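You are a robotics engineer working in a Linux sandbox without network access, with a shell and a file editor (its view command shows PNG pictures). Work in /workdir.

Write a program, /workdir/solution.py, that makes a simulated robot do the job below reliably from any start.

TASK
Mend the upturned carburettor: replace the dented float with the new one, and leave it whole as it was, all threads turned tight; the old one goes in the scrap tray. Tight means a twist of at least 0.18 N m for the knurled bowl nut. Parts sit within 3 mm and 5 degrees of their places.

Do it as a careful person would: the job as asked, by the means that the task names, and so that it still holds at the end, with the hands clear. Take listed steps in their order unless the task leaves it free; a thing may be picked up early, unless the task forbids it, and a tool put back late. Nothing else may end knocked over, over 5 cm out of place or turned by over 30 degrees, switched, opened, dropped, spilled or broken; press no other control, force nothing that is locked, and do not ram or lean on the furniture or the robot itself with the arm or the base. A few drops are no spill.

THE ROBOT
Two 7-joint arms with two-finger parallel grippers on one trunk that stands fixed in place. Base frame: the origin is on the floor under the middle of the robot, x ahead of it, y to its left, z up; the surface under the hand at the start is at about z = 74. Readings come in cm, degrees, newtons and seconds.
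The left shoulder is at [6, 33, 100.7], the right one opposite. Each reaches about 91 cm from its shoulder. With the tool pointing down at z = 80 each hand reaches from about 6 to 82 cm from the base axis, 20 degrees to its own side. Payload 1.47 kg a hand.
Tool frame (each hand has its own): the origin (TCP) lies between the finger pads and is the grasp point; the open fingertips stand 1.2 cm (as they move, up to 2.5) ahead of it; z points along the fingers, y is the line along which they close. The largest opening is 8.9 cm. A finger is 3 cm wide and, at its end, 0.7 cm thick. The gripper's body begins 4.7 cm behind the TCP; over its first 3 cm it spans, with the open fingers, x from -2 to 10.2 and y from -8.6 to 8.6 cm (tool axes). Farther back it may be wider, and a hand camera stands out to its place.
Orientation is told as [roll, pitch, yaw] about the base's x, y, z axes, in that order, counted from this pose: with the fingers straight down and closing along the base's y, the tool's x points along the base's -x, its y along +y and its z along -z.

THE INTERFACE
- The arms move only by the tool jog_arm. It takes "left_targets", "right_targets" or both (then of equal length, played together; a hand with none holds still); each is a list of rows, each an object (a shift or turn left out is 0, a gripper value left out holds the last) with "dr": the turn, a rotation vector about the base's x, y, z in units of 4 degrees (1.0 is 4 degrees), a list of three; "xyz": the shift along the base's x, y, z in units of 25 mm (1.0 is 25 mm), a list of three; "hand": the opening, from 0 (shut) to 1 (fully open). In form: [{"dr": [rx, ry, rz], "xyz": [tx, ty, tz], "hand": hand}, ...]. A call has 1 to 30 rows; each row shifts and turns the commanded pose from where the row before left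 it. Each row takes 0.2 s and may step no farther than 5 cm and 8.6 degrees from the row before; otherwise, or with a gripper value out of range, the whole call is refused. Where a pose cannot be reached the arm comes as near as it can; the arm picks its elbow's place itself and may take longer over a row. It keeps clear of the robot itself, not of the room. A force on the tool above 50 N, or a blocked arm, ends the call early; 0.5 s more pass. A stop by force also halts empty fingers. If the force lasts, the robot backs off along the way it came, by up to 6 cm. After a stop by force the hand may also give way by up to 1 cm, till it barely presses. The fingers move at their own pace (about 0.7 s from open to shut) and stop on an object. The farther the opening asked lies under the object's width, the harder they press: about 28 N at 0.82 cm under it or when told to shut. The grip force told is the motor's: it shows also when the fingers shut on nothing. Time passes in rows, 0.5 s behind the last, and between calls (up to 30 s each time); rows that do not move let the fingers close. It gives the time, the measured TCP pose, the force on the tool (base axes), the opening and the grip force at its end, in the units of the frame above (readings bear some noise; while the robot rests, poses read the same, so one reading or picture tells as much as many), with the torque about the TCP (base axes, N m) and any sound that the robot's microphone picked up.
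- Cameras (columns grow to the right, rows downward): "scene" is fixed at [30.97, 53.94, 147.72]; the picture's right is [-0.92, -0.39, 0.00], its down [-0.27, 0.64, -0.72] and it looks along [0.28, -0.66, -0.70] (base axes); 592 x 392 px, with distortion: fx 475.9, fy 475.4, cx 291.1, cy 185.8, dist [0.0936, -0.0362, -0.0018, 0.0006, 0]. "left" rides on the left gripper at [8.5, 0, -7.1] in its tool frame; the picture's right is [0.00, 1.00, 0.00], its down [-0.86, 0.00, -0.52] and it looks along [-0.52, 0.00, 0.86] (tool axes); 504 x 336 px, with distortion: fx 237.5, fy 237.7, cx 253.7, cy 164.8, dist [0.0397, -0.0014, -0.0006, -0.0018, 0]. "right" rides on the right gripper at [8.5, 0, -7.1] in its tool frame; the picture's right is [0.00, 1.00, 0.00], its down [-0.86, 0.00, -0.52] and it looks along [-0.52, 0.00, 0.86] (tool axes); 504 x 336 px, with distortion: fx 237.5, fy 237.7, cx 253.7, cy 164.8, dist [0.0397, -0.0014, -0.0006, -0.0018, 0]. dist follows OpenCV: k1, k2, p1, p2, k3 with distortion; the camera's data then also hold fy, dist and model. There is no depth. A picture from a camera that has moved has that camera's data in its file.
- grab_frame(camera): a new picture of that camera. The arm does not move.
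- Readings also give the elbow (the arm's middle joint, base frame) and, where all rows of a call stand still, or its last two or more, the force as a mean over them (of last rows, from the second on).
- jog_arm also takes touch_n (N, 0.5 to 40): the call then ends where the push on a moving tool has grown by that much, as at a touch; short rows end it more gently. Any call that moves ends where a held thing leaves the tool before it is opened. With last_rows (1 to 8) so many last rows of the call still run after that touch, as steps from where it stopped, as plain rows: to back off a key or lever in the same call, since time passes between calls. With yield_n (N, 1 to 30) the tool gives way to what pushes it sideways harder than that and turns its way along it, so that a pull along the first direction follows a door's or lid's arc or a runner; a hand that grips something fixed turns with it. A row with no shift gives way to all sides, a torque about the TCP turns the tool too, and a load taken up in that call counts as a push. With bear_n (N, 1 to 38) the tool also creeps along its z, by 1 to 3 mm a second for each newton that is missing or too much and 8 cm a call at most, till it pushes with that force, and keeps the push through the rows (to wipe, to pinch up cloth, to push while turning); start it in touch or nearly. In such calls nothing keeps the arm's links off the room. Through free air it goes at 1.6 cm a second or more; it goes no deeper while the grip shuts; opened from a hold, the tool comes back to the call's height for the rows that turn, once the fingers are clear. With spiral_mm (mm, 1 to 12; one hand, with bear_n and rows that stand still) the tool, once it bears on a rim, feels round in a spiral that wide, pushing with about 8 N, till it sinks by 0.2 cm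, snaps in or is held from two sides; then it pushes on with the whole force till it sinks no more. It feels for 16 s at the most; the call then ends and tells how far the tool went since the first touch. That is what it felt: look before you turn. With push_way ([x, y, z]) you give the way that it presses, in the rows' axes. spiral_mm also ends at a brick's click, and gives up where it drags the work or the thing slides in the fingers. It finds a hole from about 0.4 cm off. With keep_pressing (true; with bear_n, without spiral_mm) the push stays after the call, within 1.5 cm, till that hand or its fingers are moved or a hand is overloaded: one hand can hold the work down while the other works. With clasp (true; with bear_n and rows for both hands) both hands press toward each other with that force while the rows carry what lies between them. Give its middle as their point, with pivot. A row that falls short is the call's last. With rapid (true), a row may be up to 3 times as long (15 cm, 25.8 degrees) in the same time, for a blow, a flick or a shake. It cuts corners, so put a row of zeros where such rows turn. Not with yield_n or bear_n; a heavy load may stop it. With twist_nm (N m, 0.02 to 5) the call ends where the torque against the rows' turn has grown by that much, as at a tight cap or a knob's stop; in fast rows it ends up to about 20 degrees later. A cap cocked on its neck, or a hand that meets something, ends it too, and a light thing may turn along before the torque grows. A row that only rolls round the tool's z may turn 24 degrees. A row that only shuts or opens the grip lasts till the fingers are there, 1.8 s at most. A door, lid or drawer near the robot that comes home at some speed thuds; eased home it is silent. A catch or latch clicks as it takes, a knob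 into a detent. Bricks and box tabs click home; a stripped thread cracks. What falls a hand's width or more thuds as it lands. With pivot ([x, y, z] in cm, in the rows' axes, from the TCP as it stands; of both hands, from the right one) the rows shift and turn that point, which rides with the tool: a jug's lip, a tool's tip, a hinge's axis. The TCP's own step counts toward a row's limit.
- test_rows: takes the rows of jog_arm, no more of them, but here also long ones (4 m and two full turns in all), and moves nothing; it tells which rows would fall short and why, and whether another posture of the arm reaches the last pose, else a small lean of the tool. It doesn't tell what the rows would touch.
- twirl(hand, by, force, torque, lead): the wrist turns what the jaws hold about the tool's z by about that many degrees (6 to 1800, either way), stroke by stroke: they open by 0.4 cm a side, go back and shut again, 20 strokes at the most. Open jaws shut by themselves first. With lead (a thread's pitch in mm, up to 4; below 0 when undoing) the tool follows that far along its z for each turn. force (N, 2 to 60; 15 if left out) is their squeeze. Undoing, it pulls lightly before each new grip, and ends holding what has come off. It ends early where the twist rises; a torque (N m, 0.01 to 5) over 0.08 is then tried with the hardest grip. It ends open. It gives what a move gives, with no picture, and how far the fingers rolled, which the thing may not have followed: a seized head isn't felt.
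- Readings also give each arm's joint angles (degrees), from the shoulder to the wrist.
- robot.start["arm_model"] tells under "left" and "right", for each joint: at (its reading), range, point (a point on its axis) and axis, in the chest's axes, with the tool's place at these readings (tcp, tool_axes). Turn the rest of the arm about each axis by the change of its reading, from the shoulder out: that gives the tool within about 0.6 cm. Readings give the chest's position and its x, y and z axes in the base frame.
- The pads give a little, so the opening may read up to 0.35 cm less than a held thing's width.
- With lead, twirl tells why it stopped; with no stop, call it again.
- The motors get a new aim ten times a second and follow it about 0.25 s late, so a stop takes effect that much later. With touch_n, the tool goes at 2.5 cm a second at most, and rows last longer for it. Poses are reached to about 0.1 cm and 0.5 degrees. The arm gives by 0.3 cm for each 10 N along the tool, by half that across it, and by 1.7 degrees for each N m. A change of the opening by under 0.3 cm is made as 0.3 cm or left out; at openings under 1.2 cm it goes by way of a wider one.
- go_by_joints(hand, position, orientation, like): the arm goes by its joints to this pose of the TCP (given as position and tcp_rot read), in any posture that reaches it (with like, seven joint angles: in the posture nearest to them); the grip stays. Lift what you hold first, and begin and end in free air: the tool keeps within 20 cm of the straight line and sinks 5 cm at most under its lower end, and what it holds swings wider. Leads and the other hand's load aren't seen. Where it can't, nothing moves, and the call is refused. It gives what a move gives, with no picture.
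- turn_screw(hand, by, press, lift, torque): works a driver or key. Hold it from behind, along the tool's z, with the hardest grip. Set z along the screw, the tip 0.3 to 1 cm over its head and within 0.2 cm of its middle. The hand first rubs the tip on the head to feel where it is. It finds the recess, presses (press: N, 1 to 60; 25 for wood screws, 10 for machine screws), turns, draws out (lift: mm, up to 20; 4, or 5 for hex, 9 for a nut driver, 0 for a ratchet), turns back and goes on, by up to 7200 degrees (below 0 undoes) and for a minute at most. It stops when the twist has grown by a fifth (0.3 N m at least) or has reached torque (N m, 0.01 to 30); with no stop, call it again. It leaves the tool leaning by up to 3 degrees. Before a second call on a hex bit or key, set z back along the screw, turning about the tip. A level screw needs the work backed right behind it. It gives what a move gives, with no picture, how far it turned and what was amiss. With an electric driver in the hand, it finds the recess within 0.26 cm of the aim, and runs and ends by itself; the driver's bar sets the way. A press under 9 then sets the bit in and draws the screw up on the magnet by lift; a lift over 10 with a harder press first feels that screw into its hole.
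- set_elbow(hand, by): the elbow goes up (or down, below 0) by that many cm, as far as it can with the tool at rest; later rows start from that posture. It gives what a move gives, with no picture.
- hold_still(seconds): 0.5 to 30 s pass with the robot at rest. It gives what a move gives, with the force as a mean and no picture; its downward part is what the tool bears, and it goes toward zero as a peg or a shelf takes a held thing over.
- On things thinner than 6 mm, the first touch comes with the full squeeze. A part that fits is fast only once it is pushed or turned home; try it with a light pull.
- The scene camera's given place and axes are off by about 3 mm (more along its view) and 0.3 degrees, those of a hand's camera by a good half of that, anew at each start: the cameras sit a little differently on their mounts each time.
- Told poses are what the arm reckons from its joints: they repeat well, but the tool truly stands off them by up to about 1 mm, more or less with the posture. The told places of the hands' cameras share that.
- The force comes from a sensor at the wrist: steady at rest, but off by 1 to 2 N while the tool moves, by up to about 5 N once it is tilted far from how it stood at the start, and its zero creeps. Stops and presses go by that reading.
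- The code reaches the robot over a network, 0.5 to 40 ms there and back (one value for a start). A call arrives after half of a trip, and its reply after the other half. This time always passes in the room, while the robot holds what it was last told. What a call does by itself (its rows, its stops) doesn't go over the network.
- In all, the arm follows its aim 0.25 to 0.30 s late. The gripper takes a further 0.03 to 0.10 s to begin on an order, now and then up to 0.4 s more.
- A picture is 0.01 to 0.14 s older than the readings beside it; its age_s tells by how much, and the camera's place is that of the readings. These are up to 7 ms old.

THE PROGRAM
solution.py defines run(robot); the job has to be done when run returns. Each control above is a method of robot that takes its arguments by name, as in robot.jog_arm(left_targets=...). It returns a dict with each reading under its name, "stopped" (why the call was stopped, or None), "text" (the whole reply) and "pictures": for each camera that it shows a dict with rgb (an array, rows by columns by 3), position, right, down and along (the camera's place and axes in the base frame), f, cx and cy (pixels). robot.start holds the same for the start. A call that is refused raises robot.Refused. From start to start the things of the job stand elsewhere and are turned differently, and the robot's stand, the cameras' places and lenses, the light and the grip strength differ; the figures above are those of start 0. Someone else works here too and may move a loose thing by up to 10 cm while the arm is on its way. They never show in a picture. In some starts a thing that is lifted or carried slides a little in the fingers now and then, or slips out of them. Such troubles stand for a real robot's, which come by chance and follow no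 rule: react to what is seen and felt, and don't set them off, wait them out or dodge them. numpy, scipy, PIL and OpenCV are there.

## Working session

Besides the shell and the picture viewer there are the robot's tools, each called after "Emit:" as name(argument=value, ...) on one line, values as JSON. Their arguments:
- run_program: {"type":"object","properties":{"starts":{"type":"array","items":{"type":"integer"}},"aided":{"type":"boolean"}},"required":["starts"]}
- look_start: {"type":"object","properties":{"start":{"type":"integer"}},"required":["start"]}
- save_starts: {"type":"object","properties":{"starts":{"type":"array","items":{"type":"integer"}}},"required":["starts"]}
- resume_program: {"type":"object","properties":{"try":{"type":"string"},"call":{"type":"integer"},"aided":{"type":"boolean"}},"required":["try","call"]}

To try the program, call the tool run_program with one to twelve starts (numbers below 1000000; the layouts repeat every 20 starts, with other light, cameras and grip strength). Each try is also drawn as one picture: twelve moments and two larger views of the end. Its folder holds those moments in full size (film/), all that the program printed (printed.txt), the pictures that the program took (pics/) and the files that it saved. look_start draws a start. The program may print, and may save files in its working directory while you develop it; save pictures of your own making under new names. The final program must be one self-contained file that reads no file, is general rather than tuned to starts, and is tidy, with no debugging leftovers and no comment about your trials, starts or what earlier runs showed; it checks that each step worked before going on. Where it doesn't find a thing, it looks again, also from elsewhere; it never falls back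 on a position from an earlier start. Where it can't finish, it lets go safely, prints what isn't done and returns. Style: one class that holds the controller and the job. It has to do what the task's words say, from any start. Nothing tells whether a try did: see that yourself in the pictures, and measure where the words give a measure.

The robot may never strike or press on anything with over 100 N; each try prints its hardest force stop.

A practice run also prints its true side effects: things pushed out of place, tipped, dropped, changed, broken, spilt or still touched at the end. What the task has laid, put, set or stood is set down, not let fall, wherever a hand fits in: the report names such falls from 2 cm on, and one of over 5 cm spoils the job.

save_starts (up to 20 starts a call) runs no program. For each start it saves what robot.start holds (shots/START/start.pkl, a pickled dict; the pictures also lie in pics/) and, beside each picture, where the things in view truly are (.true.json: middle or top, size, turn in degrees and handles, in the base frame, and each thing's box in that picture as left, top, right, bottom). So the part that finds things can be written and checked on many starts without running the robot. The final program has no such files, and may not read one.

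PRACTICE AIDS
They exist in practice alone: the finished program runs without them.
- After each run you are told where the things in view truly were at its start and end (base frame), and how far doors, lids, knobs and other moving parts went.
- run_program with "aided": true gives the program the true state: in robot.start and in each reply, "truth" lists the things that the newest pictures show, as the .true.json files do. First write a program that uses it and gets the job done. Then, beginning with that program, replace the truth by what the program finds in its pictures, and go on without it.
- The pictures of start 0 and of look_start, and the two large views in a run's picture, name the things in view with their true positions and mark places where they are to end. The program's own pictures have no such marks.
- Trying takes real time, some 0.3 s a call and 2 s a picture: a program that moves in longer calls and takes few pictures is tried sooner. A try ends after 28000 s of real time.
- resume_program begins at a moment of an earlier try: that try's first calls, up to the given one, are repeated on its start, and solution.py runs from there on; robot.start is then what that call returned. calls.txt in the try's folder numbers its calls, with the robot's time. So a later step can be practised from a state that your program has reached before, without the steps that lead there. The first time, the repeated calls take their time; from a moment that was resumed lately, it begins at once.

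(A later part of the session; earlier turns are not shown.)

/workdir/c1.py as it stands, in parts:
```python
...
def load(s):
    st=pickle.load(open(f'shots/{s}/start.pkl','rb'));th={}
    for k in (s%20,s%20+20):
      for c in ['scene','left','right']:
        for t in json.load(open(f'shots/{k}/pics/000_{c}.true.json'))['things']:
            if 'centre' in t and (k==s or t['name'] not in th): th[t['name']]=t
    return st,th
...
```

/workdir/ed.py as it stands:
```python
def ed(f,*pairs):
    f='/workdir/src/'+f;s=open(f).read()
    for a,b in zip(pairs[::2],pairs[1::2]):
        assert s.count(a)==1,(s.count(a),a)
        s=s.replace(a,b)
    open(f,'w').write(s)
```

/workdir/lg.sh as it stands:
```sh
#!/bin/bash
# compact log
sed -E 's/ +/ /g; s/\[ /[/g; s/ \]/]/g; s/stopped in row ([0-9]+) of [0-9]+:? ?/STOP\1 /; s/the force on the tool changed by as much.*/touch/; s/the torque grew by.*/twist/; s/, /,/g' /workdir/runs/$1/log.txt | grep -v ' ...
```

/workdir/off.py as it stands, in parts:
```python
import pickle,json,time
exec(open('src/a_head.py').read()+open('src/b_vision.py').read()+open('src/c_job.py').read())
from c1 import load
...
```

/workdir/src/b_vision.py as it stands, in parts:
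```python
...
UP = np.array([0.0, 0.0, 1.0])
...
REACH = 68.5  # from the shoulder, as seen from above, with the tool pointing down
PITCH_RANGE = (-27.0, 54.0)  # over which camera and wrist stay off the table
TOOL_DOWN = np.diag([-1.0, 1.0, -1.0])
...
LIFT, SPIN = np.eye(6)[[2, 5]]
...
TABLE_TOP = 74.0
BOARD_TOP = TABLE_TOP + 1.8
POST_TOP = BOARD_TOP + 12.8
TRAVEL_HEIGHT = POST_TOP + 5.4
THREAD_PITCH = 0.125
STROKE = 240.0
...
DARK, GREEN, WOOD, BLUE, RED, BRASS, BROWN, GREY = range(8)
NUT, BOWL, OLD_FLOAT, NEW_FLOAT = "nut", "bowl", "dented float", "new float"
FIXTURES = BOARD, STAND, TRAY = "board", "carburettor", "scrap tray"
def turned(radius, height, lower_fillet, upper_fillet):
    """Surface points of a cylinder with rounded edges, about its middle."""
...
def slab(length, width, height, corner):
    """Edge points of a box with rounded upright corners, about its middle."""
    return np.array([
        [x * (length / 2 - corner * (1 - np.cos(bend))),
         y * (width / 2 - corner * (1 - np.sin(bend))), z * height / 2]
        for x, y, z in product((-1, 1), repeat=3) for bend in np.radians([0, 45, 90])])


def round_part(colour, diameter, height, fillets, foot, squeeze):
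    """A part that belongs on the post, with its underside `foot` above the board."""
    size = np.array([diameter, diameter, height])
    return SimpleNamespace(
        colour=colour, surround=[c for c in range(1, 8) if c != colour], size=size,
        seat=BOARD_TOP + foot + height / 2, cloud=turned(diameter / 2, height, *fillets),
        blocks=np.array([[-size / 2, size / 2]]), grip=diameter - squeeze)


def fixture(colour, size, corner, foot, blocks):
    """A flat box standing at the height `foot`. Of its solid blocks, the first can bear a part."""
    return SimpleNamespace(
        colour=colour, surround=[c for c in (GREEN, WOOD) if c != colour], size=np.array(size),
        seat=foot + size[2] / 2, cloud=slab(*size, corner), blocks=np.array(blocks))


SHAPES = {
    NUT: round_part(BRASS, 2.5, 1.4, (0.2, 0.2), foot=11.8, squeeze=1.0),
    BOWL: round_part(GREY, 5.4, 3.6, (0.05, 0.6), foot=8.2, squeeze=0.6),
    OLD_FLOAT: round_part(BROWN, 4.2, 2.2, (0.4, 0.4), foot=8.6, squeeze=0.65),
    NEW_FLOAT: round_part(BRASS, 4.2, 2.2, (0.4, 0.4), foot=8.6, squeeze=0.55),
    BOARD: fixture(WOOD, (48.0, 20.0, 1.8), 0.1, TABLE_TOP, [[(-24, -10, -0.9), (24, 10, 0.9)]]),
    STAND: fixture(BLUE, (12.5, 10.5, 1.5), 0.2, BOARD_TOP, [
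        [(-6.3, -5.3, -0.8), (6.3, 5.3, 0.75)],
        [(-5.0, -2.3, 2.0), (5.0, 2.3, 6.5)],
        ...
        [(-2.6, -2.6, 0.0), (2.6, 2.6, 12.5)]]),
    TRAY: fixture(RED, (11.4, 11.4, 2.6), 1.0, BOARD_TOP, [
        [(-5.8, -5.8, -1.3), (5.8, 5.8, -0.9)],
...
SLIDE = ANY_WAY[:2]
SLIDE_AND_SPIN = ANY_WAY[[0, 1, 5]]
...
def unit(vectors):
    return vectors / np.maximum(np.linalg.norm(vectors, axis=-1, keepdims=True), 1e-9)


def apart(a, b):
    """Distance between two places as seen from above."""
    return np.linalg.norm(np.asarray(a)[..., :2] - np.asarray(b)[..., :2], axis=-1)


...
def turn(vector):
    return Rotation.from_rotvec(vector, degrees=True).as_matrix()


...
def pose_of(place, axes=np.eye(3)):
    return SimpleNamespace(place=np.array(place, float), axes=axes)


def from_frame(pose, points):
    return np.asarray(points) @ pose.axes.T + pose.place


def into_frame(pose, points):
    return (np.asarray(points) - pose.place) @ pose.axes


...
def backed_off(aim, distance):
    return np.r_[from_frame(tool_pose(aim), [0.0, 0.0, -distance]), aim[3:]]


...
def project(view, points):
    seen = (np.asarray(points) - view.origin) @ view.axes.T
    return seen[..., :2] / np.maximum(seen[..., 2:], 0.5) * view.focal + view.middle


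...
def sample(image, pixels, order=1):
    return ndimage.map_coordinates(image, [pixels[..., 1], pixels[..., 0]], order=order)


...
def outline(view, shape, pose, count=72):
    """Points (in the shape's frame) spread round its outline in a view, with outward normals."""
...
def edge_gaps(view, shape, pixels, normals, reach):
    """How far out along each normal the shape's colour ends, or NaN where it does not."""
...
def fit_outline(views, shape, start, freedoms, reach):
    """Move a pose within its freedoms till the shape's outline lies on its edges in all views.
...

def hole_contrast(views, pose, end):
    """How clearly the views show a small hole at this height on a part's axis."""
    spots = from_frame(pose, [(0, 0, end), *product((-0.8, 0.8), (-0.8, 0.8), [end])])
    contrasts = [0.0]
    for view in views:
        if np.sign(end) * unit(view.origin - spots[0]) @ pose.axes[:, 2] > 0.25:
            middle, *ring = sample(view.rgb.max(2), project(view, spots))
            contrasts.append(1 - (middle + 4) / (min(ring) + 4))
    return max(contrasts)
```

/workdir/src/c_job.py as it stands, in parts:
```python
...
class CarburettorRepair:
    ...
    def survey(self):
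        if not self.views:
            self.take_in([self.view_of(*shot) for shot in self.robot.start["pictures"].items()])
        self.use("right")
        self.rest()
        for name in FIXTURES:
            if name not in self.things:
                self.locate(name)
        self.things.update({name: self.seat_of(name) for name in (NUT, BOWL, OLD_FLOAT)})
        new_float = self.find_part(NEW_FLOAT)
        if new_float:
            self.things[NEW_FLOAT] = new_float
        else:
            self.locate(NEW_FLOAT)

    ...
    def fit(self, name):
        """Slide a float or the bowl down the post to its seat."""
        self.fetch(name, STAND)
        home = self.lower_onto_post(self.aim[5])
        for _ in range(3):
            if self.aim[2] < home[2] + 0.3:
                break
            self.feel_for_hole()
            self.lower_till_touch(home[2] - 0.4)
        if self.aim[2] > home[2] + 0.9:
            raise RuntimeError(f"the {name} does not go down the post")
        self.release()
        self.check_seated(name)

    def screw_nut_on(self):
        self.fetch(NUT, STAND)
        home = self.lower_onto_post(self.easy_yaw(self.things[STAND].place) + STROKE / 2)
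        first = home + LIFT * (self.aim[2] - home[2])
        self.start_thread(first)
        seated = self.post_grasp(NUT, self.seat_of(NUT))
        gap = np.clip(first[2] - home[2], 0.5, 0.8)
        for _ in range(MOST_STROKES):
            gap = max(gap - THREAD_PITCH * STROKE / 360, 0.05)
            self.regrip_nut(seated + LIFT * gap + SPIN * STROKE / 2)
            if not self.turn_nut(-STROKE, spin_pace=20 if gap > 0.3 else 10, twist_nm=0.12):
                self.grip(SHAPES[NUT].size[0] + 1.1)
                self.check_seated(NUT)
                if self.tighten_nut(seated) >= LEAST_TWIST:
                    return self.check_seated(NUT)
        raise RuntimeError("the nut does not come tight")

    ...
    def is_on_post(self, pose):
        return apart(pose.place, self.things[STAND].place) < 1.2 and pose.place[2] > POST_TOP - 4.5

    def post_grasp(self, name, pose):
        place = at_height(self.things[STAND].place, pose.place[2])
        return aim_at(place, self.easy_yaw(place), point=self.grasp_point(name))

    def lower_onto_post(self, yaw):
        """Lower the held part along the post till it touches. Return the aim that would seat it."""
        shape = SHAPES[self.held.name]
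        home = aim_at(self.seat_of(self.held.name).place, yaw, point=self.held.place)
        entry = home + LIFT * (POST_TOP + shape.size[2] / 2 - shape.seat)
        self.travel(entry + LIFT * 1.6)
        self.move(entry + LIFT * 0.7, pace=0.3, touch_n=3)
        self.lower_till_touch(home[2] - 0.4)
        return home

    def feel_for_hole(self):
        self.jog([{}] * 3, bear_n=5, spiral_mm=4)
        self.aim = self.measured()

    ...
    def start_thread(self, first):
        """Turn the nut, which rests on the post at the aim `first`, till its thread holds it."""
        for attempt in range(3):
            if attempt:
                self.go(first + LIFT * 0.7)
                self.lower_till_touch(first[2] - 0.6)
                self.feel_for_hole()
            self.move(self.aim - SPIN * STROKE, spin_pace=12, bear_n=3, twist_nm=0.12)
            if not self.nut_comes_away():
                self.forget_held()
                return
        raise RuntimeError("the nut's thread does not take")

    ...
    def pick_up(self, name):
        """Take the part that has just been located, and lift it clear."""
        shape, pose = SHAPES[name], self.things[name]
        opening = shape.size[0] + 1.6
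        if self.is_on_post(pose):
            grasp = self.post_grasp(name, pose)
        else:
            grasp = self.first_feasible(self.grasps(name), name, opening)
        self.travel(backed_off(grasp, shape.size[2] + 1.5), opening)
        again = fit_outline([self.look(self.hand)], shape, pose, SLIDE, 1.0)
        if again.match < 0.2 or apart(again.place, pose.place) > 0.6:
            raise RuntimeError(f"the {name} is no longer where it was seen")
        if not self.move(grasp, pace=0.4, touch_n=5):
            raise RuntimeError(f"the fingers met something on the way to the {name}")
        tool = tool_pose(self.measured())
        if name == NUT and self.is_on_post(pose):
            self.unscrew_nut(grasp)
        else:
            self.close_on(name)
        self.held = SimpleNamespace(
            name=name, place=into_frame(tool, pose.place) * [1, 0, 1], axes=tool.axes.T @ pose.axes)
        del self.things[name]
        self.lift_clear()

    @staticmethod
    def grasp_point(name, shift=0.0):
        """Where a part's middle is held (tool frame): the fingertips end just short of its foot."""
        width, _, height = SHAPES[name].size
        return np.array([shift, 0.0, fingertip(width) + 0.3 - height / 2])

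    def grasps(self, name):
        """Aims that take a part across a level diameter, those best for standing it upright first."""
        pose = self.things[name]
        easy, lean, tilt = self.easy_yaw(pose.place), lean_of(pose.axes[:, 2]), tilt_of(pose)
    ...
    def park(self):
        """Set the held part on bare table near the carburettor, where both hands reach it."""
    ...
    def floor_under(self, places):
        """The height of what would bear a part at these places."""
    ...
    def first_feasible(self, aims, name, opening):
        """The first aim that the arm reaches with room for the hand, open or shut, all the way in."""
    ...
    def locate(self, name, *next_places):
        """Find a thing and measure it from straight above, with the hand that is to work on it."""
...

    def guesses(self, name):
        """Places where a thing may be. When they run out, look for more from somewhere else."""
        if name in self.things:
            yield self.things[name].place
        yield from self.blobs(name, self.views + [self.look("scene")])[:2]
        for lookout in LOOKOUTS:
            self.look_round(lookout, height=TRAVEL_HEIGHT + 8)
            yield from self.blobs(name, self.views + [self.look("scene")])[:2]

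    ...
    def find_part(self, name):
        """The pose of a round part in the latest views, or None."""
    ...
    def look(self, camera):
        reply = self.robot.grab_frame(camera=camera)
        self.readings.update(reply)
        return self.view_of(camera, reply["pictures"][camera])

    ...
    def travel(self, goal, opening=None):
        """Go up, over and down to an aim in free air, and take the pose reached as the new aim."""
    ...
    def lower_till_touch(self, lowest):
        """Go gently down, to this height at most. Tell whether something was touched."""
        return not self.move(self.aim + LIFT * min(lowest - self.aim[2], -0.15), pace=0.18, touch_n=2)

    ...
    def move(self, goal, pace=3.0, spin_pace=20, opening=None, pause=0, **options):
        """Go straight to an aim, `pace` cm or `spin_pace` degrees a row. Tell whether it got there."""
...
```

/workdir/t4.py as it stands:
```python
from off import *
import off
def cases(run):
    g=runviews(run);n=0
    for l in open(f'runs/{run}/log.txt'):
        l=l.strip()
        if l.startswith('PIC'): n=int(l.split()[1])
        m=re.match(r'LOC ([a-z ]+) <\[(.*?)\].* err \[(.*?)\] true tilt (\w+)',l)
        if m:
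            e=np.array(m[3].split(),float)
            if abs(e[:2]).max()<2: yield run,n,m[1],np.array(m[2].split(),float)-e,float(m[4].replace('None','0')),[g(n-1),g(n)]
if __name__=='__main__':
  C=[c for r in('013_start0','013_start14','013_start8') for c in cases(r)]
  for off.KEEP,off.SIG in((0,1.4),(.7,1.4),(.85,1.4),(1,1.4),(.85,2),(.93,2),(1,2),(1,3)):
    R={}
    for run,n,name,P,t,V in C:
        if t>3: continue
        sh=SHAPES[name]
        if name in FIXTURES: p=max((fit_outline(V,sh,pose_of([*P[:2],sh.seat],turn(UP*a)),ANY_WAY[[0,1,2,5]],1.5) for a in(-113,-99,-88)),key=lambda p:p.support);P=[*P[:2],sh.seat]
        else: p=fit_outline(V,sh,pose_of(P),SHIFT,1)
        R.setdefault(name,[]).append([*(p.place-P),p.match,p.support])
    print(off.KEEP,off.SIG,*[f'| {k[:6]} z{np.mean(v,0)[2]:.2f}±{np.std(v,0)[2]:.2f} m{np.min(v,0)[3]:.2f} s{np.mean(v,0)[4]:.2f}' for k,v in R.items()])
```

View /workdir/v/n1.png

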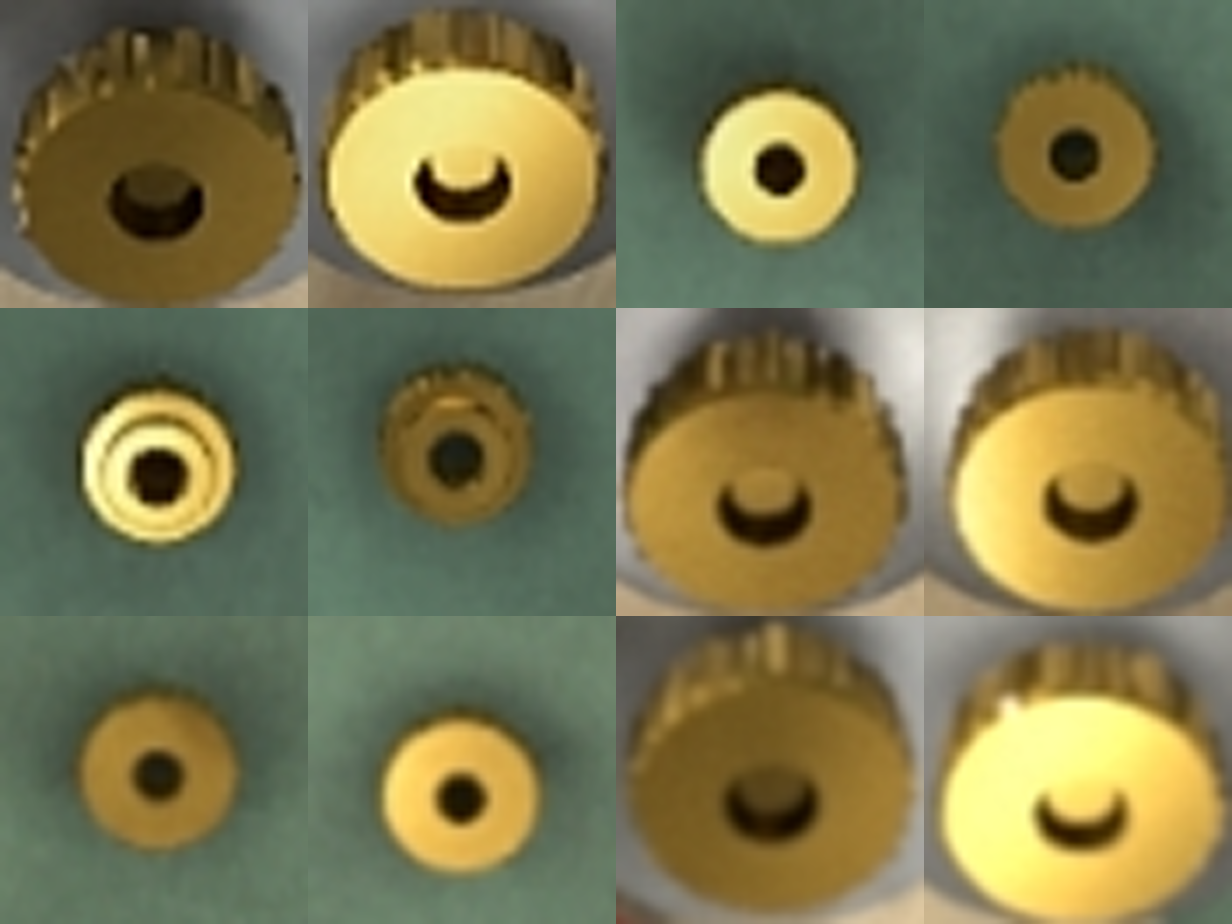

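```bash
cd /workdir && ./lg.sh 013_start0 | awk '/> screw_nut_on/{n++} n==2' | cut -c1-220 | tail -28; echo; ./lg.sh 013_start14 | awk '/> screw_nut_on/{n++} n>=1' | cut -c1-200 | head -90
```

```text
 J 458.3/1053 r 7 {'touch_n': 5} [38.03 -10.99 76.93 0.1 0. -55.2] F [0.0,-0.1,-0.3] M 0.02 w 4.11 0.1 j [65,-98] e 129 
 J 459.4/1055 r 1 [38.01 -10.99 76.93 0. 0. -55.2] F [-0.3,0.0,-0.4] M 0.02 w 2.6 26.9 j [65,-98] e 129 
 J 461.8/1059 r 9 {'touch_n': 7} [38.06 -10.94 80.33 0. 0. -55.2] F [-0.4,0.0,-0.9] M 0.01 w 2.6 27.1 j [65,-92] e 130 
 > locate carburettor 
 J 463.4/1063 r 5 [38. -11.06 94.05 0. 0. -55.2] F [-0.2,0.1,-1.1] M 0.01 w 2.6 27.2 j [63,-84] e 130 
 J 465.7/1068 r 9 [57.04 -5.02 93.98 0.1 0. -60.9] F [-0.2,0.1,-0.7] M 0.01 w 2.6 26.8 j [54,-100] e 125 
 HELD nut true-believed [0.13 -0.14 0.05] tilt 180
 J 468.9/1075 r 12 [57.08 -5.04 94.01 -0.3 0.1 -241.5] F [-0.1,0.4,-0.6] M 0.01 w 2.6 26.9 j [76,68] e 122 
 HELD nut true-believed [0.03 -0.01 0.02] tilt 179
 LOC carburettor <[56.84 -5.12 76.55] ax[0. 0. 1.] m0.62 s1.28> tilt 0 err [-0.16 -0.02 -5.65] true tilt 0 stand <[56.84 -5.12 76.55] ax[0. 0. 1.] m0.62 s1.28>
 > check_hold 
 > lower_onto_post -31.265 
 J 472.2/1082 r 11 [56.79 -5.1 94.06 0.1 -0.1 -31.5] F [0.1,0.2,-0.3] M 0.02 w 2.6 26.8 j [50,-127] e 125 
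 J 473.9/1085 r 6 [56.74 -5.19 93.41 0.1 -0.1 -31.6] F [-0.1,0.1,-0.7] M 0.02 w 2.6 26.9 j [50,-127] e 125 
 J 475.3/1087 r 4 {'touch_n': 3} [56.79 -5.01 92.43 0.1 -0.1 -31.1] F [0.1,0.0,-0.6] M 0.01 w 2.6 27.0 j [51,-128] e 125 
 J 478.4/1094 r 12 {'touch_n': 2} [56.82 -5.06 90.47 0.1 -0.1 -31.1] F [0.0,0.1,-0.1] M 0.02 w 2.6 27.3 j [51,-128] e 125 stopped in row 12 (right hand): touch
 < lower_onto_post [56.8 -5.1 90.77 0. 0. -31.27]
 > start_thread [56.8 -5.1 90.47 0. 0. -31.27] 
 J 483.4/1123 r 21 {'bear_n': 3,'twist_nm': 0.12} [56.9 -5.16 90.47 -0.1 0. -271.4] F [1.0,-1.9,2.1] M 0.05 w 2.6 26.6 j [74,98] e 122 
 J 484.8/1130 r 9 {'touch_n': 3} [56.89 -5.15 90.48 -0.1 0.1 -271.1] F [1.5,-2.1,-0.1] M 0.02 w 2.6 26.8 j [74,98] e 122 stopped in row 4 (right hand): touch
 J 485.7/1132 r 1 [56.85 -5.06 90.46 -0.1 0.1 -271.1] F [-0.2,-0.2,-0.1] M 0.02 w 3.56 0.0 j [74,98] e 122 
 J 489.0/1137 r 13 [56.83 -5.05 90.83 -0.1 0. -31.] F [-0.2,-0.1,-0.2] M 0.02 w 3.56 0.0 j [44,-126] e 125 
 J 490.2/1141 r 1 [56.85 -5.04 91.08 0.2 -0.2 -31.] F [-0.9,-0.5,3.1] M 0.03 w 1.76 6.8 j [44,-126] e 125 
!! screw_nut_on RuntimeError('the fingers did not close on the nut')
> let_go 
 J 492.3/1153 r 8 [56.86 -5.04 91.08 0.2 -0.2 -31.] F [-0.9,-0.4,3.1] M 0.02 w 1.76 6.5 j [44,-126] e 125 
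 J 493.3/1157 r 1 [56.75 -5.05 90.87 0.2 -0.1 -31.] F [0.2,0.0,0.2] M 0.01 w 2.73 0.1 j [44,-126] e 125 
 J 494.2/1160 r 2 [56.81 -5.05 93.75 0.2 -0.2 -31.] F [-0.2,0.0,-0.6] M 0.01 w 2.73 0.1 j [44,-125] e 126 

> screw_nut_on 
 > fetch nut carburettor 
 > locate nut [66.84 3.18 76.55] 
 J 562.8/1202 l 1 [66.84 3.18 93.96 0. -0.5 243.6] F [0.0,0.2,0.1] M 0.03 w 1.83 0.1 j [-128,70] e 112 
 J 565.0/1205 l 8 [49.59 3.05 94.03 0.3 -0.3 235.4] F [-0.2,0.4,0.0] M 0.03 w 8.85 0.0 j [-81,55] e 119 
 J 567.8/1209 l 11 [49.57 2.91 94. -0.2 0.1 55.1] F [-0.6,0.3,0.0] M 0.02 w 8.85 0.1 j [-91,-106] e 126 
 < find_part None
 J 570.2/1215 l 5 [49.52 3.02 94.04 -0.1 0.1 105.6] F [-0.1,0.7,0.0] M 0.03 w 8.85 0.1 j [-85,-62] e 125 
 J 573.0/1221 l 11 [49.55 2.98 94.03 0. 0. 285.6] F [-0.1,0.3,0.0] M 0.03 w 8.85 0.1 j [-81,103] e 116 
 < find_part <[49.53 2.85 74.7] ax[0. 0. 1.] m0.61 s1.30>
 LOC nut <[49.53 2.85 74.7] ax[0. 0. 1.] m0.61 s1.30> tilt 0 err [0.03 -0.15 0.] true tilt 0 stand <[67.06 3.3 76.55] ax[0. 0. 1.] m0.60 s1.02>
 > pick_up nut 
 < first_feasible [49.53 2.85 76.88 0. 0. 280.29]
 J 575.1/1226 l 1 [49.49 2.84 94.04 0. 0. 279.9] F [-0.5,0.2,0.2] M 0.04 w 4.08 0.1 j [-81,98] e 116 
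 J 577.7/1230 l 10 [49.51 2.87 79.72 0.1 0. 280.] F [-0.3,0.4,-0.1] M 0.04 w 4.08 0.1 j [-83,93] e 111 
 J 580.0/1234 l 8 {'touch_n': 5} [49.5 2.89 76.92 0. 0. 280.5] F [0.0,0.4,0.2] M 0.04 w 4.08 0.0 j [-84,93] e 110 
 J 580.9/1235 l 1 [49.51 2.88 76.9 0. 0. 280.5] F [-0.5,0.4,0.1] M 0.04 w 2.61 28.1 j [-84,93] e 110 
 J 583.2/1239 l 9 {'touch_n': 7} [49.5 2.85 80.37 0. 0. 280.5] F [-0.5,0.1,-0.5] M 0.03 w 2.61 27.7 j [-82,94] e 112 
 > locate carburettor 
 J 584.8/1243 l 5 [49.49 2.84 94.07 0. 0.1 280.4] F [-0.1,-0.1,-0.5] M 0.02 w 2.61 27.8 j [-81,98] e 116 
 J 586.9/1247 l 8 [67.07 3.25 94.04 -0.2 -0.2 244.1] F [-0.6,0.4,-0.2] M 0.03 w 2.61 28.1 j [-129,71] e 112 
 HELD nut true-believed [0.06 0.09 0.08] tilt 1
 J 590.0/1253 l 12 [67.06 3.29 94.08 0. 0.1 64.3] F [-0.2,0.5,-0.4] M 0.03 w 2.61 27.9 j [-131,-106] e 113 
 HELD nut true-believed [-0.08 -0.03 0.14] tilt 1
 LOC carburettor <[66.84 3.19 76.55] ax[0. 0. 1.] m0.60 s1.28> tilt 0 err [-0.06 -0.11 -5.65] true tilt 0 stand <[66.84 3.19 76.55] ax[0. 0. 1.] m0.60 s1.28>
 > check_hold 
 > lower_onto_post 273.896 
 J 593.1/1263 l 11 [66.81 3.2 93.94 0.1 -0.1 273.6] F [-0.1,0.7,-0.5] M 0.02 w 2.61 28.1 j [-127,99] e 112 
 J 594.9/1267 l 6 [66.81 3.16 93.09 0.1 -0.1 273.5] F [0.0,0.2,-0.4] M 0.03 w 2.61 28.3 j [-126,99] e 111 
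 J 596.0/1269 l 3 {'touch_n': 3} [66.82 3.26 92.22 0.1 -0.1 274.1] F [-0.6,0.1,-0.3] M 0.03 w 2.61 28.0 j [-125,99] e 111 
 J 598.0/1273 l 12 {'touch_n': 2} [66.86 3.24 91.18 0.2 -0.1 274.1] F [0.0,0.4,0.4] M 0.04 w 2.61 28.1 j [-124,98] e 111 stopped in row 7 (left hand): touch
 < lower_onto_post [66.84 3.23 90.52 0. 0. 273.9]
 > start_thread [66.84 3.23 91.18 0. 0. 273.9] 
 J 602.8/1288 l 21 {'bear_n': 3,'twist_nm': 0.12} [66.88 3.27 91.1 -0.1 0.2 33.8] F [-0.2,0.4,3.5] M 0.06 w 2.61 27.7 j [-129,-138] e 114 
 J 604.2/1292 l 9 {'touch_n': 3} [66.88 3.27 91.1 -0.1 0.2 34.1] F [-0.5,0.3,-0.6] M 0.01 w 2.61 27.6 j [-129,-137] e 114 stopped in row 5 (left hand): touch
 J 605.2/1294 l 1 [66.88 3.26 91.11 -0.1 0.2 34.1] F [-0.1,0.2,0.2] M 0.04 w 3.6 0.1 j [-129,-137] e 114 
 J 608.5/1299 l 13 [66.83 3.08 91.12 0.1 -0.2 274.3] F [-0.2,0.7,-0.2] M 0.03 w 3.6 0.0 j [-124,98] e 110 
 J 609.5/1302 l 1 [66.88 3.08 91.13 0.2 -0.2 274.3] F [2.3,-0.3,-0.2] M 0.03 w 2.61 27.7 j [-124,98] e 110 
 J 612.6/1312 l 13 {'twist_nm': 0.12} [66.98 3.32 91.02 0.1 -0.5 34.3] F [1.1,3.5,0.6] M 0.04 w 2.61 27.7 j [-128,-137] e 113 
 J 613.6/1314 l 1 [66.82 3.1 90.92 0.3 0. 34.2] F [-0.4,0.0,-0.1] M 0.02 w 3.6 0.1 j [-128,-137] e 113 
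 J 616.7/1318 l 13 [66.85 3.14 90.91 0.1 -0.1 274.5] F [-0.1,0.3,0.3] M 0.03 w 3.6 0.0 j [-124,98] e 110 
 J 617.7/1320 l 1 [66.86 3.12 90.92 0.1 -0.2 274.5] F [0.7,0.0,0.4] M 0.04 w 2.61 28.1 j [-124,98] e 110 
 J 620.8/1331 l 13 {'twist_nm': 0.12} [66.95 3.3 90.8 0.1 -0.6 34.1] F [2.1,2.4,0.2] M 0.05 w 2.61 28.3 j [-128,-138] e 113 
 J 621.8/1332 l 1 [66.81 3.08 90.82 0.3 -0.1 34.1] F [-0.4,0.3,0.2] M 0.03 w 3.6 0.0 j [-128,-137] e 113 
 J 624.9/1336 l 13 [66.85 3.19 90.84 0.2 -0.2 274.3] F [-0.3,0.2,0.1] M 0.02 w 3.6 0.1 j [-124,98] e 110 
 J 625.8/1338 l 1 [66.87 3.17 90.84 0.2 -0.2 274.2] F [0.8,-0.2,0.5] M 0.04 w 2.61 27.5 j [-124,98] e 110 
 J 629.2/1350 l 13 {'twist_nm': 0.12} [66.92 3.28 90.77 0.2 -0.3 34.2] F [1.5,2.4,0.1] M 0.01 w 2.61 28.5 j [-128,-138] e 113 
 J 630.1/1352 l 1 [66.86 3.11 90.71 0.2 -0.3 34.2] F [-0.2,0.5,0.0] M 0.03 w 3.6 0.1 j [-128,-138] e 113 
 J 633.3/1356 l 13 [66.83 3.06 90.73 0.1 0. 274.2] F [-0.2,0.3,0.4] M 0.03 w 3.6 0.0 j [-124,98] e 110 
 J 634.2/1358 l 1 [66.88 3.09 90.69 0.1 0. 274.4] F [2.4,-0.7,0.0] M 0.05 w 2.61 28.3 j [-124,98] e 110 
 J 637.6/1368 l 13 {'twist_nm': 0.12} [66.95 3.29 90.56 0.1 -0.4 34.2] F [1.8,2.8,-0.2] M 0.05 w 2.61 27.3 j [-128,-138] e 113 
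 J 638.5/1370 l 1 [66.82 3.05 90.6 0.3 0. 34.1] F [-0.4,0.1,0.3] M 0.03 w 3.57 0.1 j [-128,-137] e 113 
 J 641.9/1375 l 13 [66.87 3.09 90.58 0. -0.2 274.4] F [0.5,0.2,0.3] M 0.03 w 3.57 0.0 j [-124,98] e 110 
 J 642.8/1377 l 1 [66.9 3.09 90.54 0. -0.2 274.4] F [0.4,-0.6,-0.1] M 0.04 w 2.61 28.0 j [-124,98] e 110 
 J 648.4/1397 l 25 {'twist_nm': 0.12} [66.98 3.28 90.43 0.2 -0.3 34.1] F [1.8,2.9,0.0] M 0.05 w 2.61 27.8 j [-128,-138] e 113 
 J 649.3/1398 l 1 [66.85 3.14 90.58 0.2 -0.3 34.1] F [-0.1,0.3,-0.1] M 0.03 w 3.57 0.1 j [-128,-138] e 113 
 J 652.5/1403 l 13 [66.87 3.1 90.57 0.2 -0.1 274.3] F [0.2,0.4,0.1] M 0.02 w 3.57 0.1 j [-124,98] e 110 
 J 653.4/1406 l 1 [66.9 3.1 90.56 0.2 -0.1 274.3] F [1.7,0.2,-0.2] M 0.04 w 2.61 28.2 j [-124,98] e 110 
 J 659.0/1426 l 25 {'twist_nm': 0.12} [66.96 3.29 90.48 0.1 -0.4 33.9] F [4.9,1.1,0.0] M 0.02 w 2.61 27.6 j [-128,-138] e 113 
 J 660.3/1429 l 1 [66.96 3.29 90.48 0.2 -0.4 33.7] F [-0.1,0.3,0.0] M 0.03 w 3.6 0.0 j [-128,-138] e 113 
 J 663.5/1433 l 13 [66.86 3.15 90.6 0.2 0. 274.3] F [-0.3,0.1,0.1] M 0.03 w 3.6 0.1 j [-124,98] e 110 
 J 664.4/1435 l 1 [66.89 3.12 90.6 0.3 0. 274.3] F [1.1,-0.1,0.0] M 0.06 w 2.61 28.1 j [-124,98] e 110 
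 J 670.2/1456 l 25 {'twist_nm': 0.12} [66.95 3.27 90.51 0.1 -0.2 33.9] F [2.1,1.9,-0.1] M 0.06 w 2.61 27.9 j [-127,-139] e 113 
 J 671.1/1457 l 1 [66.83 3.09 90.57 0. -0.2 34.2] F [0.0,0.2,0.2] M 0.04 w 3.6 0.0 j [-127,-138] e 113 
 J 674.3/1460 l 13 [66.86 3.1 90.64 0.2 -0.2 274.5] F [0.2,0.2,-0.3] M 0.04 w 3.6 0.1 j [-124,98] e 110 
 J 675.2/1463 l 1 [66.86 3.13 90.57 0.2 -0.2 274.] F [1.2,0.2,0.6] M 0.05 w 2.61 27.9 j [-124,97] e 110 
 J 680.8/1484 l 25 {'twist_nm': 0.12} [66.94 3.26 90.47 0.2 -0.5 34.3] F [2.0,2.3,0.2] M 0.11 w 2.61 27.7 j [-127,-138] e 113 
 J 681.7/1485 l 1 [66.89 3.11 90.57 0.3 0. 34.2] F [-0.1,0.3,0.2] M 0.03 w 3.6 0.1 j [-128,-138] e 113 
 J 684.9/1489 l 13 [66.88 3.14 90.7 0.1 -0.3 274.4] F [0.0,0.4,0.1] M 0.04 w 3.6 0.0 j [-124,98] e 110 
 J 685.8/1491 l 1 [66.93 3.14 90.71 0.2 -0.3 274.4] F [1.8,0.1,0.1] M 0.07 w 2.61 27.6 j [-124,98] e 110 
 J 686.8/1494 l 25 {'twist_nm': 0.12} [66.92 3.16 90.7 0.2 -0.2 265.] F [0.9,0.9,0.0] M -0.06 w 2.61 28.0 j [-124,88] e 110 stopped in row 3 (left hand): twist
 J 687.7/1496 l 1 [66.92 3.16 90.69 0.2 -0.2 265.1] F [0.1,0.1,-0.2] M 0.04 w 3.6 0.1 j [-124,88] e 110 
 > check_seated nut 
 J 688.9/1498 l 3 [66.77 3.17 93.08 0.2 -0.2 265.] F [0.1,0.3,-0.2] M 0.03 w 3.6 0.0 j [-125,90] e 111 
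 J 689.8/1499 l 1 [66.76 3.19 93.11 0.2 -0.2 265.] F [0.1,0.2,0.0] M 0.03 w 1.89 0.0 j [-125,90] e 111 
 J 692.6/1503 l 12 {'touch_n': 2} [66.79 3.18 91.5 0.2 -0.2 265.] F [-0.1,0.5,1.0] M 0.03 w 1.89 0.1 j [-124,89] e 110 stopped in row 11 (left hand): touch
 J 693.5/1506 l 2 [66.87 3.16 93.09 0. 0.3 265.] F [0.1,0.3,-0.3] M 0.04 w 1.89 0.0 j [-126,90] e 111 
 > tighten_nut [66.84 3.19 90.48 0. 0. 153.9] 
 J 694.5/1508 l 1 [66.87 3.16 93.08 0. 0.3 265.] F [-0.1,0.3,-0.1] M 0.03 w 3.6 0.1 j [-126,90] e 111 
 J 695.8/1510 l 4 [66.9 3.2 93.06 -0.3 0.1 193.9] F [-0.2,0.3,-0.1] M 0.03 w 3.6 0.1 j [-127,20] e 111 
 J 697.8/1512 l 7 [66.87 3.16 90.5 -0.3 0.1 194.2] F [0.0,0.2,0.0] M 0.05 w 3.6 0.0 j [-124,19] e 111 
 J 698.7/1515 l 1 [66.87 3.19 90.49 -0.3 0.1 194.2] F [-0.7,1.0,0.2] M 0.04 w 2.52 26.7 j [-124,19] e 111 
 J 699.5/1519 l 1 [66.87 3.19 90.49 -0.3 0.1 191.2] F [0.0,0.7,-0.3] M 0.2 w 2.52 26.2 j [-124,16] e 111 
 J 700.2/1521 l 1 [66.87 3.2 90.49 -0.2 0.2 188.2] F [-0.2,0.7,0.4] M 0.23 w 2.52 25.9 j [-124,12] e 111 
 J 700.9/1523 l 1 [66.87 3.2 90.49 -0.2 0.2 185.6] F [-0.1,0.4,0.2] M 0.24 w 2.52 25.8 j [-124,10] e 111 
 J 701.7/1526 l 1 [66.87 3.2 90.49 -0.2 0.2 182.4] F [0.2,0.2,-0.2] M 0.25 w 2.52 25.9 j [-124,7] e 111 
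 J 702.4/1528 l 1 [66.87 3.2 90.49 -0.2 0.3 179.5] F [0.4,0.1,0.0] M 0.33 w 2.52 26.7 j [-124,4] e 111 
 J 703.4/1531 l 1 [66.87 3.2 90.5 -0.2 0.3 179.] F [0.0,0.2,0.0] M 0.04 w 3.57 0.0 j [-124,3] e 111 
 < tighten_nut 0.280
 > check_seated nut 
```

```bash
cd /workdir && cat > t6.py <<'E'
from t4 import *
from scipy.optimize import least_squares
def edges(v,sh,p,reach=6):
    pts,n=outline(v,sh,p,200);px=project(v,from_frame(p,pts));g=edge_gaps(v,sh,px,n,reach);ok=np.isfinite(g);return (px+n*g[:,None])[ok]
def fitshape(name,C,mk,x0):
    sh=SHAPES[name];D=[]
    for run,n,nm,P,t,V in C:
        if name in FIXTURES: p=max((fit_outline(V,sh,pose_of([*P[:2],sh.seat],turn(UP*a)),SLIDE_AND_SPIN,1.5) for a in range(-130,-50,10)),key=lambda p:p.support)
        else: p=fit_outline(V,sh,pose_of(P,turn([t,0,0])),SLIDE,1)
        D+=[(p,v,edges(v,sh,p,6)) for v in V]
    def res(x):
        r=[]
        for p,v,e in D:
            h=cv2.convexHull(project(v,from_frame(p,mk(*x))).astype(np.float32));r+=[cv2.pointPolygonTest(h,(float(a),float(b)),True) for a,b in e]
        return np.array(r)
    o=least_squares(res,x0,loss='soft_l1',f_scale=.5,jac=lambda x:np.column_stack([(res(x+.01*e)-res(x-.01*e))/.02 for e in np.eye(len(x))]))
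    print(name,len(C),o.x.round(3).tolist(),np.median(abs(o.fun)).round(2))
if __name__=='__main__':
    C=[c for r in('013_start0','013_start14','013_start8') for c in cases(r) if c[4] in(0,180)]
    S=lambda n:[c for c in C if c[2]==n]
    def nut(d,h,a,b,z=0): return np.vstack([turned(d/2,h,a,b)+[0,0,.7-h/2+z],turned(.88,1.4,.05,.05)])
    fitshape(NUT,S(NUT),nut,[2.55,.85,.1,.1])
    fitshape(NUT,S(NUT),lambda d,h:nut(d,h,.05,.05),[2.55,.85])
    fitshape(BOWL,S(BOWL),lambda d,a,b:turned(d/2,3.6,a,b),[5.4,.1,.6])
    fitshape(OLD_FLOAT,S(OLD_FLOAT),lambda d,a,b:turned(d/2,2.2,a,b),[4.2,.4,.4])
    fitshape(NEW_FLOAT,S(NEW_FLOAT),lambda d,a,b:turned(d/2,2.2,a,b),[4.2,.4,.4])
    fitshape(STAND,S(STAND),lambda l,w,h,c:slab(l,w,h,c)+[0,0,h/2-.75],[12.5,10.5,1.5,.2])
    fitshape(STAND,S(STAND),lambda h,c:slab(12.5,10.5,h,c)+[0,0,h/2-.75],[1.5,.2])
    fitshape(TRAY,S(TRAY),lambda l,h,c:slab(l,l,h,c)+[0,0,h/2-1.3],[11.4,2.6,1])
E
python t6.py; python -c "
from c1 import load
st,_=load(0)
for j in st['arm_model']['left']['joints'] if 'joints' in st['arm_model']['left'] else st['arm_model']['left'].items(): print(j)"
```

```text
nut 6 [2.636, 1.949, 1.311, 0.335] 0.46
nut 6 [2.508, 1.097] 0.6
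bowl 6 [5.276, -0.062, 0.559] 0.66
dented float 8 [4.168, 0.303, 0.591] 0.46
new float 18 [4.243, 1.014, 0.392] 0.35
carburettor 6 [12.452, 10.514, 1.641, 0.223] 0.26
carburettor 6 [1.63, 0.259] 0.2
scrap tray 3 [11.4, 2.366, 0.877] 0.4
('at', [50.56, -16.6, -12.52, 105.89, -3.51, 90.35, -141.41])
('range', [[-175.0, 175.0], [-116.0, 118.0], [-175.0, 175.0], [-3.0, 181.0], [-175.0, 175.0], [-95.0, 178.0], [-175.0, 175.0]])
('point', [[6.0, 33.0, 0.0], [6.0, 33.0, 0.0], [0.68, 39.47, 28.08], [4.68, 36.4, 29.54], [31.74, 15.47, 37.48], [31.74, 15.47, 37.48], [37.68, 10.73, 27.78]])
('axis', [[0.0, 0.0, -1.0], [0.7723, 0.6352, 0.0], [0.1815, -0.2207, -0.9583], [0.622, 0.7806, -0.0619], [-0.7823, 0.6229, -0.0058], [0.6229, 0.7823, -0.0007], [0.0006, 0.0004, 1.0]])
('slides', [False, False, False, False, False, False, False])
('tcp', [37.67, 10.72, 12.8])
('tool_axes', [[-1.0, -0.0011, 0.0006], [-0.0011, 1.0, -0.0004], [-0.0006, -0.0004, -1.0]])
```

```bash
cd /workdir && python - <<'E'
from ed import ed
ed('b_vision.py',
'PITCH_RANGE = (-27.0, 54.0)','PITCH_RANGE = (-36.0, 63.0)',
'TRAVEL_HEIGHT = POST_TOP + 5.4','TRAVEL_HEIGHT = POST_TOP + 6.0',
'''def round_part(colour, diameter, height, fillets, foot, squeeze):
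    """A part that belongs on the post, with its underside `foot` above the board."""
    size = np.array([diameter, diameter, height])
    return SimpleNamespace(
        colour=colour, surround=[c for c in range(1, 8) if c != colour], size=size,
        seat=BOARD_TOP + foot + height / 2, cloud=turned(diameter / 2, height, *fillets),
        blocks=np.array([[-size / 2, size / 2]]), grip=diameter - squeeze)
''','''def round_part(colour, clouds, foot, squeeze, holes=()):
    """A part that sits on the post, `foot` above the board. `holes`: the ends that show which way up."""
    cloud = np.vstack(clouds)
    size = np.ptp(cloud, axis=0)
    return SimpleNamespace(
        colour=colour, surround=[c for c in range(1, 8) if c != colour], size=size,
        seat=BOARD_TOP + foot + size[2] / 2, cloud=cloud, blocks=np.array([[-size / 2, size / 2]]),
        grip=size[0] - squeeze, holes=holes)
''',
'''    NUT: round_part(BRASS, 2.5, 1.4, (0.2, 0.2), foot=11.8, squeeze=1.0),
    BOWL: round_part(GREY, 5.4, 3.6, (0.05, 0.6), foot=8.2, squeeze=0.6),
    OLD_FLOAT: round_part(BROWN, 4.2, 2.2, (0.4, 0.4), foot=8.6, squeeze=0.65),
    NEW_FLOAT: round_part(BRASS, 4.2, 2.2, (0.4, 0.4), foot=8.6, squeeze=0.55),
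''','''    NUT: round_part(BRASS, [turned(1.26, 1.0, 0.05, 0.05) + 0.2 * UP, turned(0.88, 1.4, 0.05, 0.05)],
                    foot=11.8, squeeze=1.0, holes=(1, -1)),
    BOWL: round_part(GREY, [turned(2.68, 3.6, 0.05, 0.6)], foot=8.2, squeeze=0.56, holes=(1,)),
    OLD_FLOAT: round_part(BROWN, [turned(2.1, 2.2, 0.45, 0.45)], foot=8.6, squeeze=0.65),
    NEW_FLOAT: round_part(BRASS, [turned(2.1, 2.2, 0.45, 0.45)], foot=8.6, squeeze=0.55),
''',
'fixture(BLUE, (12.5, 10.5, 1.5), 0.2, BOARD_TOP, [\n        [(-6.3, -5.3, -0.8), (6.3, 5.3, 0.75)],','fixture(BLUE, (12.5, 10.5, 1.6), 0.25, BOARD_TOP, [\n        [(-6.3, -5.3, -0.8), (6.3, 5.3, 0.8)],',
'fixture(RED, (11.4, 11.4, 2.6), 1.0,','fixture(RED, (11.3, 11.3, 2.6), 0.85,',
'''def hole_contrast(views, pose, end):
    """How clearly the views show a small hole at this height on a part's axis."""
    spots = from_frame(pose, [(0, 0, end), *product((-0.8, 0.8), (-0.8, 0.8), [end])])
    contrasts = [0.0]
    for view in views:
        if np.sign(end) * unit(view.origin - spots[0]) @ pose.axes[:, 2] > 0.25:
            middle, *ring = sample(view.rgb.max(2), project(view, spots))
            contrasts.append(1 - (middle + 4) / (min(ring) + 4))
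    return max(contrasts)
''','''def hole_evidence(views, shape, pose):
    """Above 0 where the views show dark holes just where this pose puts them, below 0 where not."""
    evidence = 0.0
    for view, end in product(views, shape.holes):
        middle = UP * end * shape.size[2] / 2
        if end * unit(into_frame(pose, view.origin) - middle)[2] > 0.25:
            hole, rim = (sample(view.rgb.max(2), project(view, from_frame(pose, middle + turned(radius, 0, 0, 0))))
                         for radius in (0.2, 0.62))
            evidence += 0.75 - min((hole.mean() + 4) / (np.percentile(rim, 15) + 4), 1.0)
    return evidence
''')
ed('c_job.py',
'''        self.locate(name)
        self.pick_up(name)
        self.park()

    def scrap''','''        self.locate(name)
        if self.floor_under(self.things[name].place) > TABLE_TOP:
            self.pick_up(name)
            self.park()

    def scrap''',
'''        for _ in range(3):
            if self.aim[2] < home[2] + 0.3:
                break
            self.feel_for_hole()
            self.lower_till_touch(home[2] - 0.4)
''','''        for _ in range(3):
            if self.aim[2] < home[2] + 0.35:
                break
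            self.feel_for_hole()
            self.lower_till_borne(home[2] - 0.8)
''',
'''        first = home + LIFT * (self.aim[2] - home[2])
        self.start_thread(first)
''','''        first = home + LIFT * (self.aim[2] - home[2])
        if first[2] < home[2] + 0.25:
            raise RuntimeError("the nut sinks past the start of the thread")
        self.start_thread(first)
''',
'''        self.travel(entry + LIFT * 1.6)
        self.move(entry + LIFT * 0.7, pace=0.3, touch_n=3)
        self.lower_till_touch(home[2] - 0.4)
''','''        self.travel(entry + LIFT * 1.6)
        self.confirm(STAND)
        self.move(entry + LIFT * 0.7, pace=0.3, touch_n=3)
        self.lower_till_borne(home[2] - 0.8)
''',
'''            self.move(self.aim - SPIN * STROKE, spin_pace=12, bear_n=3, twist_nm=0.12)
''','''            self.move(self.aim - SPIN * STROKE, spin_pace=12, bear_n=3, twist_nm=0.12)
            self.move(self.aim + LIFT * 0.1)
''',
'''        shape, pose = SHAPES[name], self.things[name]
        opening = shape.size[0] + 1.6
        if self.is_on_post(pose):
            grasp = self.post_grasp(name, pose)
        else:
            grasp = self.first_feasible(self.grasps(name), name, opening)
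        self.travel(backed_off(grasp, shape.size[2] + 1.5), opening)
        again = fit_outline([self.look(self.hand)], shape, pose, SLIDE, 1.0)
        if again.match < 0.2 or apart(again.place, pose.place) > 0.6:
            raise RuntimeError(f"the {name} is no longer where it was seen")
        if not self.move''','''        grasp = self.approach(name)
        pose = self.things[name]
        if not self.move''',
'''    @staticmethod
    def grasp_point''','''    def approach(self, name):
        """Bring the open hand close to a part and see from there how it lies. Return the grasp."""
        shape = SHAPES[name]
        opening = shape.size[0] + 1.6
        for _ in range(3):
            pose = self.things[name]
            if self.is_on_post(pose):
                grasp = self.post_grasp(name, pose)
            else:
                grasp = self.first_feasible(self.grasps(name), name, opening)
            self.travel(backed_off(grasp, shape.size[2] + 1.5), opening)
            self.confirm(name)
            closer = self.find_part(name)
            if not closer or np.ptp(shape.cloud @ (closer.axes[:, 2] - pose.axes[:, 2])) < 0.5:
                return grasp
            self.things[name] = closer
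        raise RuntimeError(f"it is not clear how the {name} lies")

    @staticmethod
    def grasp_point''',
'''    def guesses(self, name):''','''    def confirm(self, name):
        """See in one more picture that a thing has not been moved."""
        self.views.append(self.look(self.hand))
        again = fit_outline(self.views[-1:], SHAPES[name], self.things[name], SLIDE, 1.0)
        if again.match < 0.2 or apart(again.place, self.things[name].place) > 0.6:
            raise RuntimeError(f"the {name} is no longer where it was seen")

    def guesses(self, name):''',
)
E
```

```text
(no output)
```

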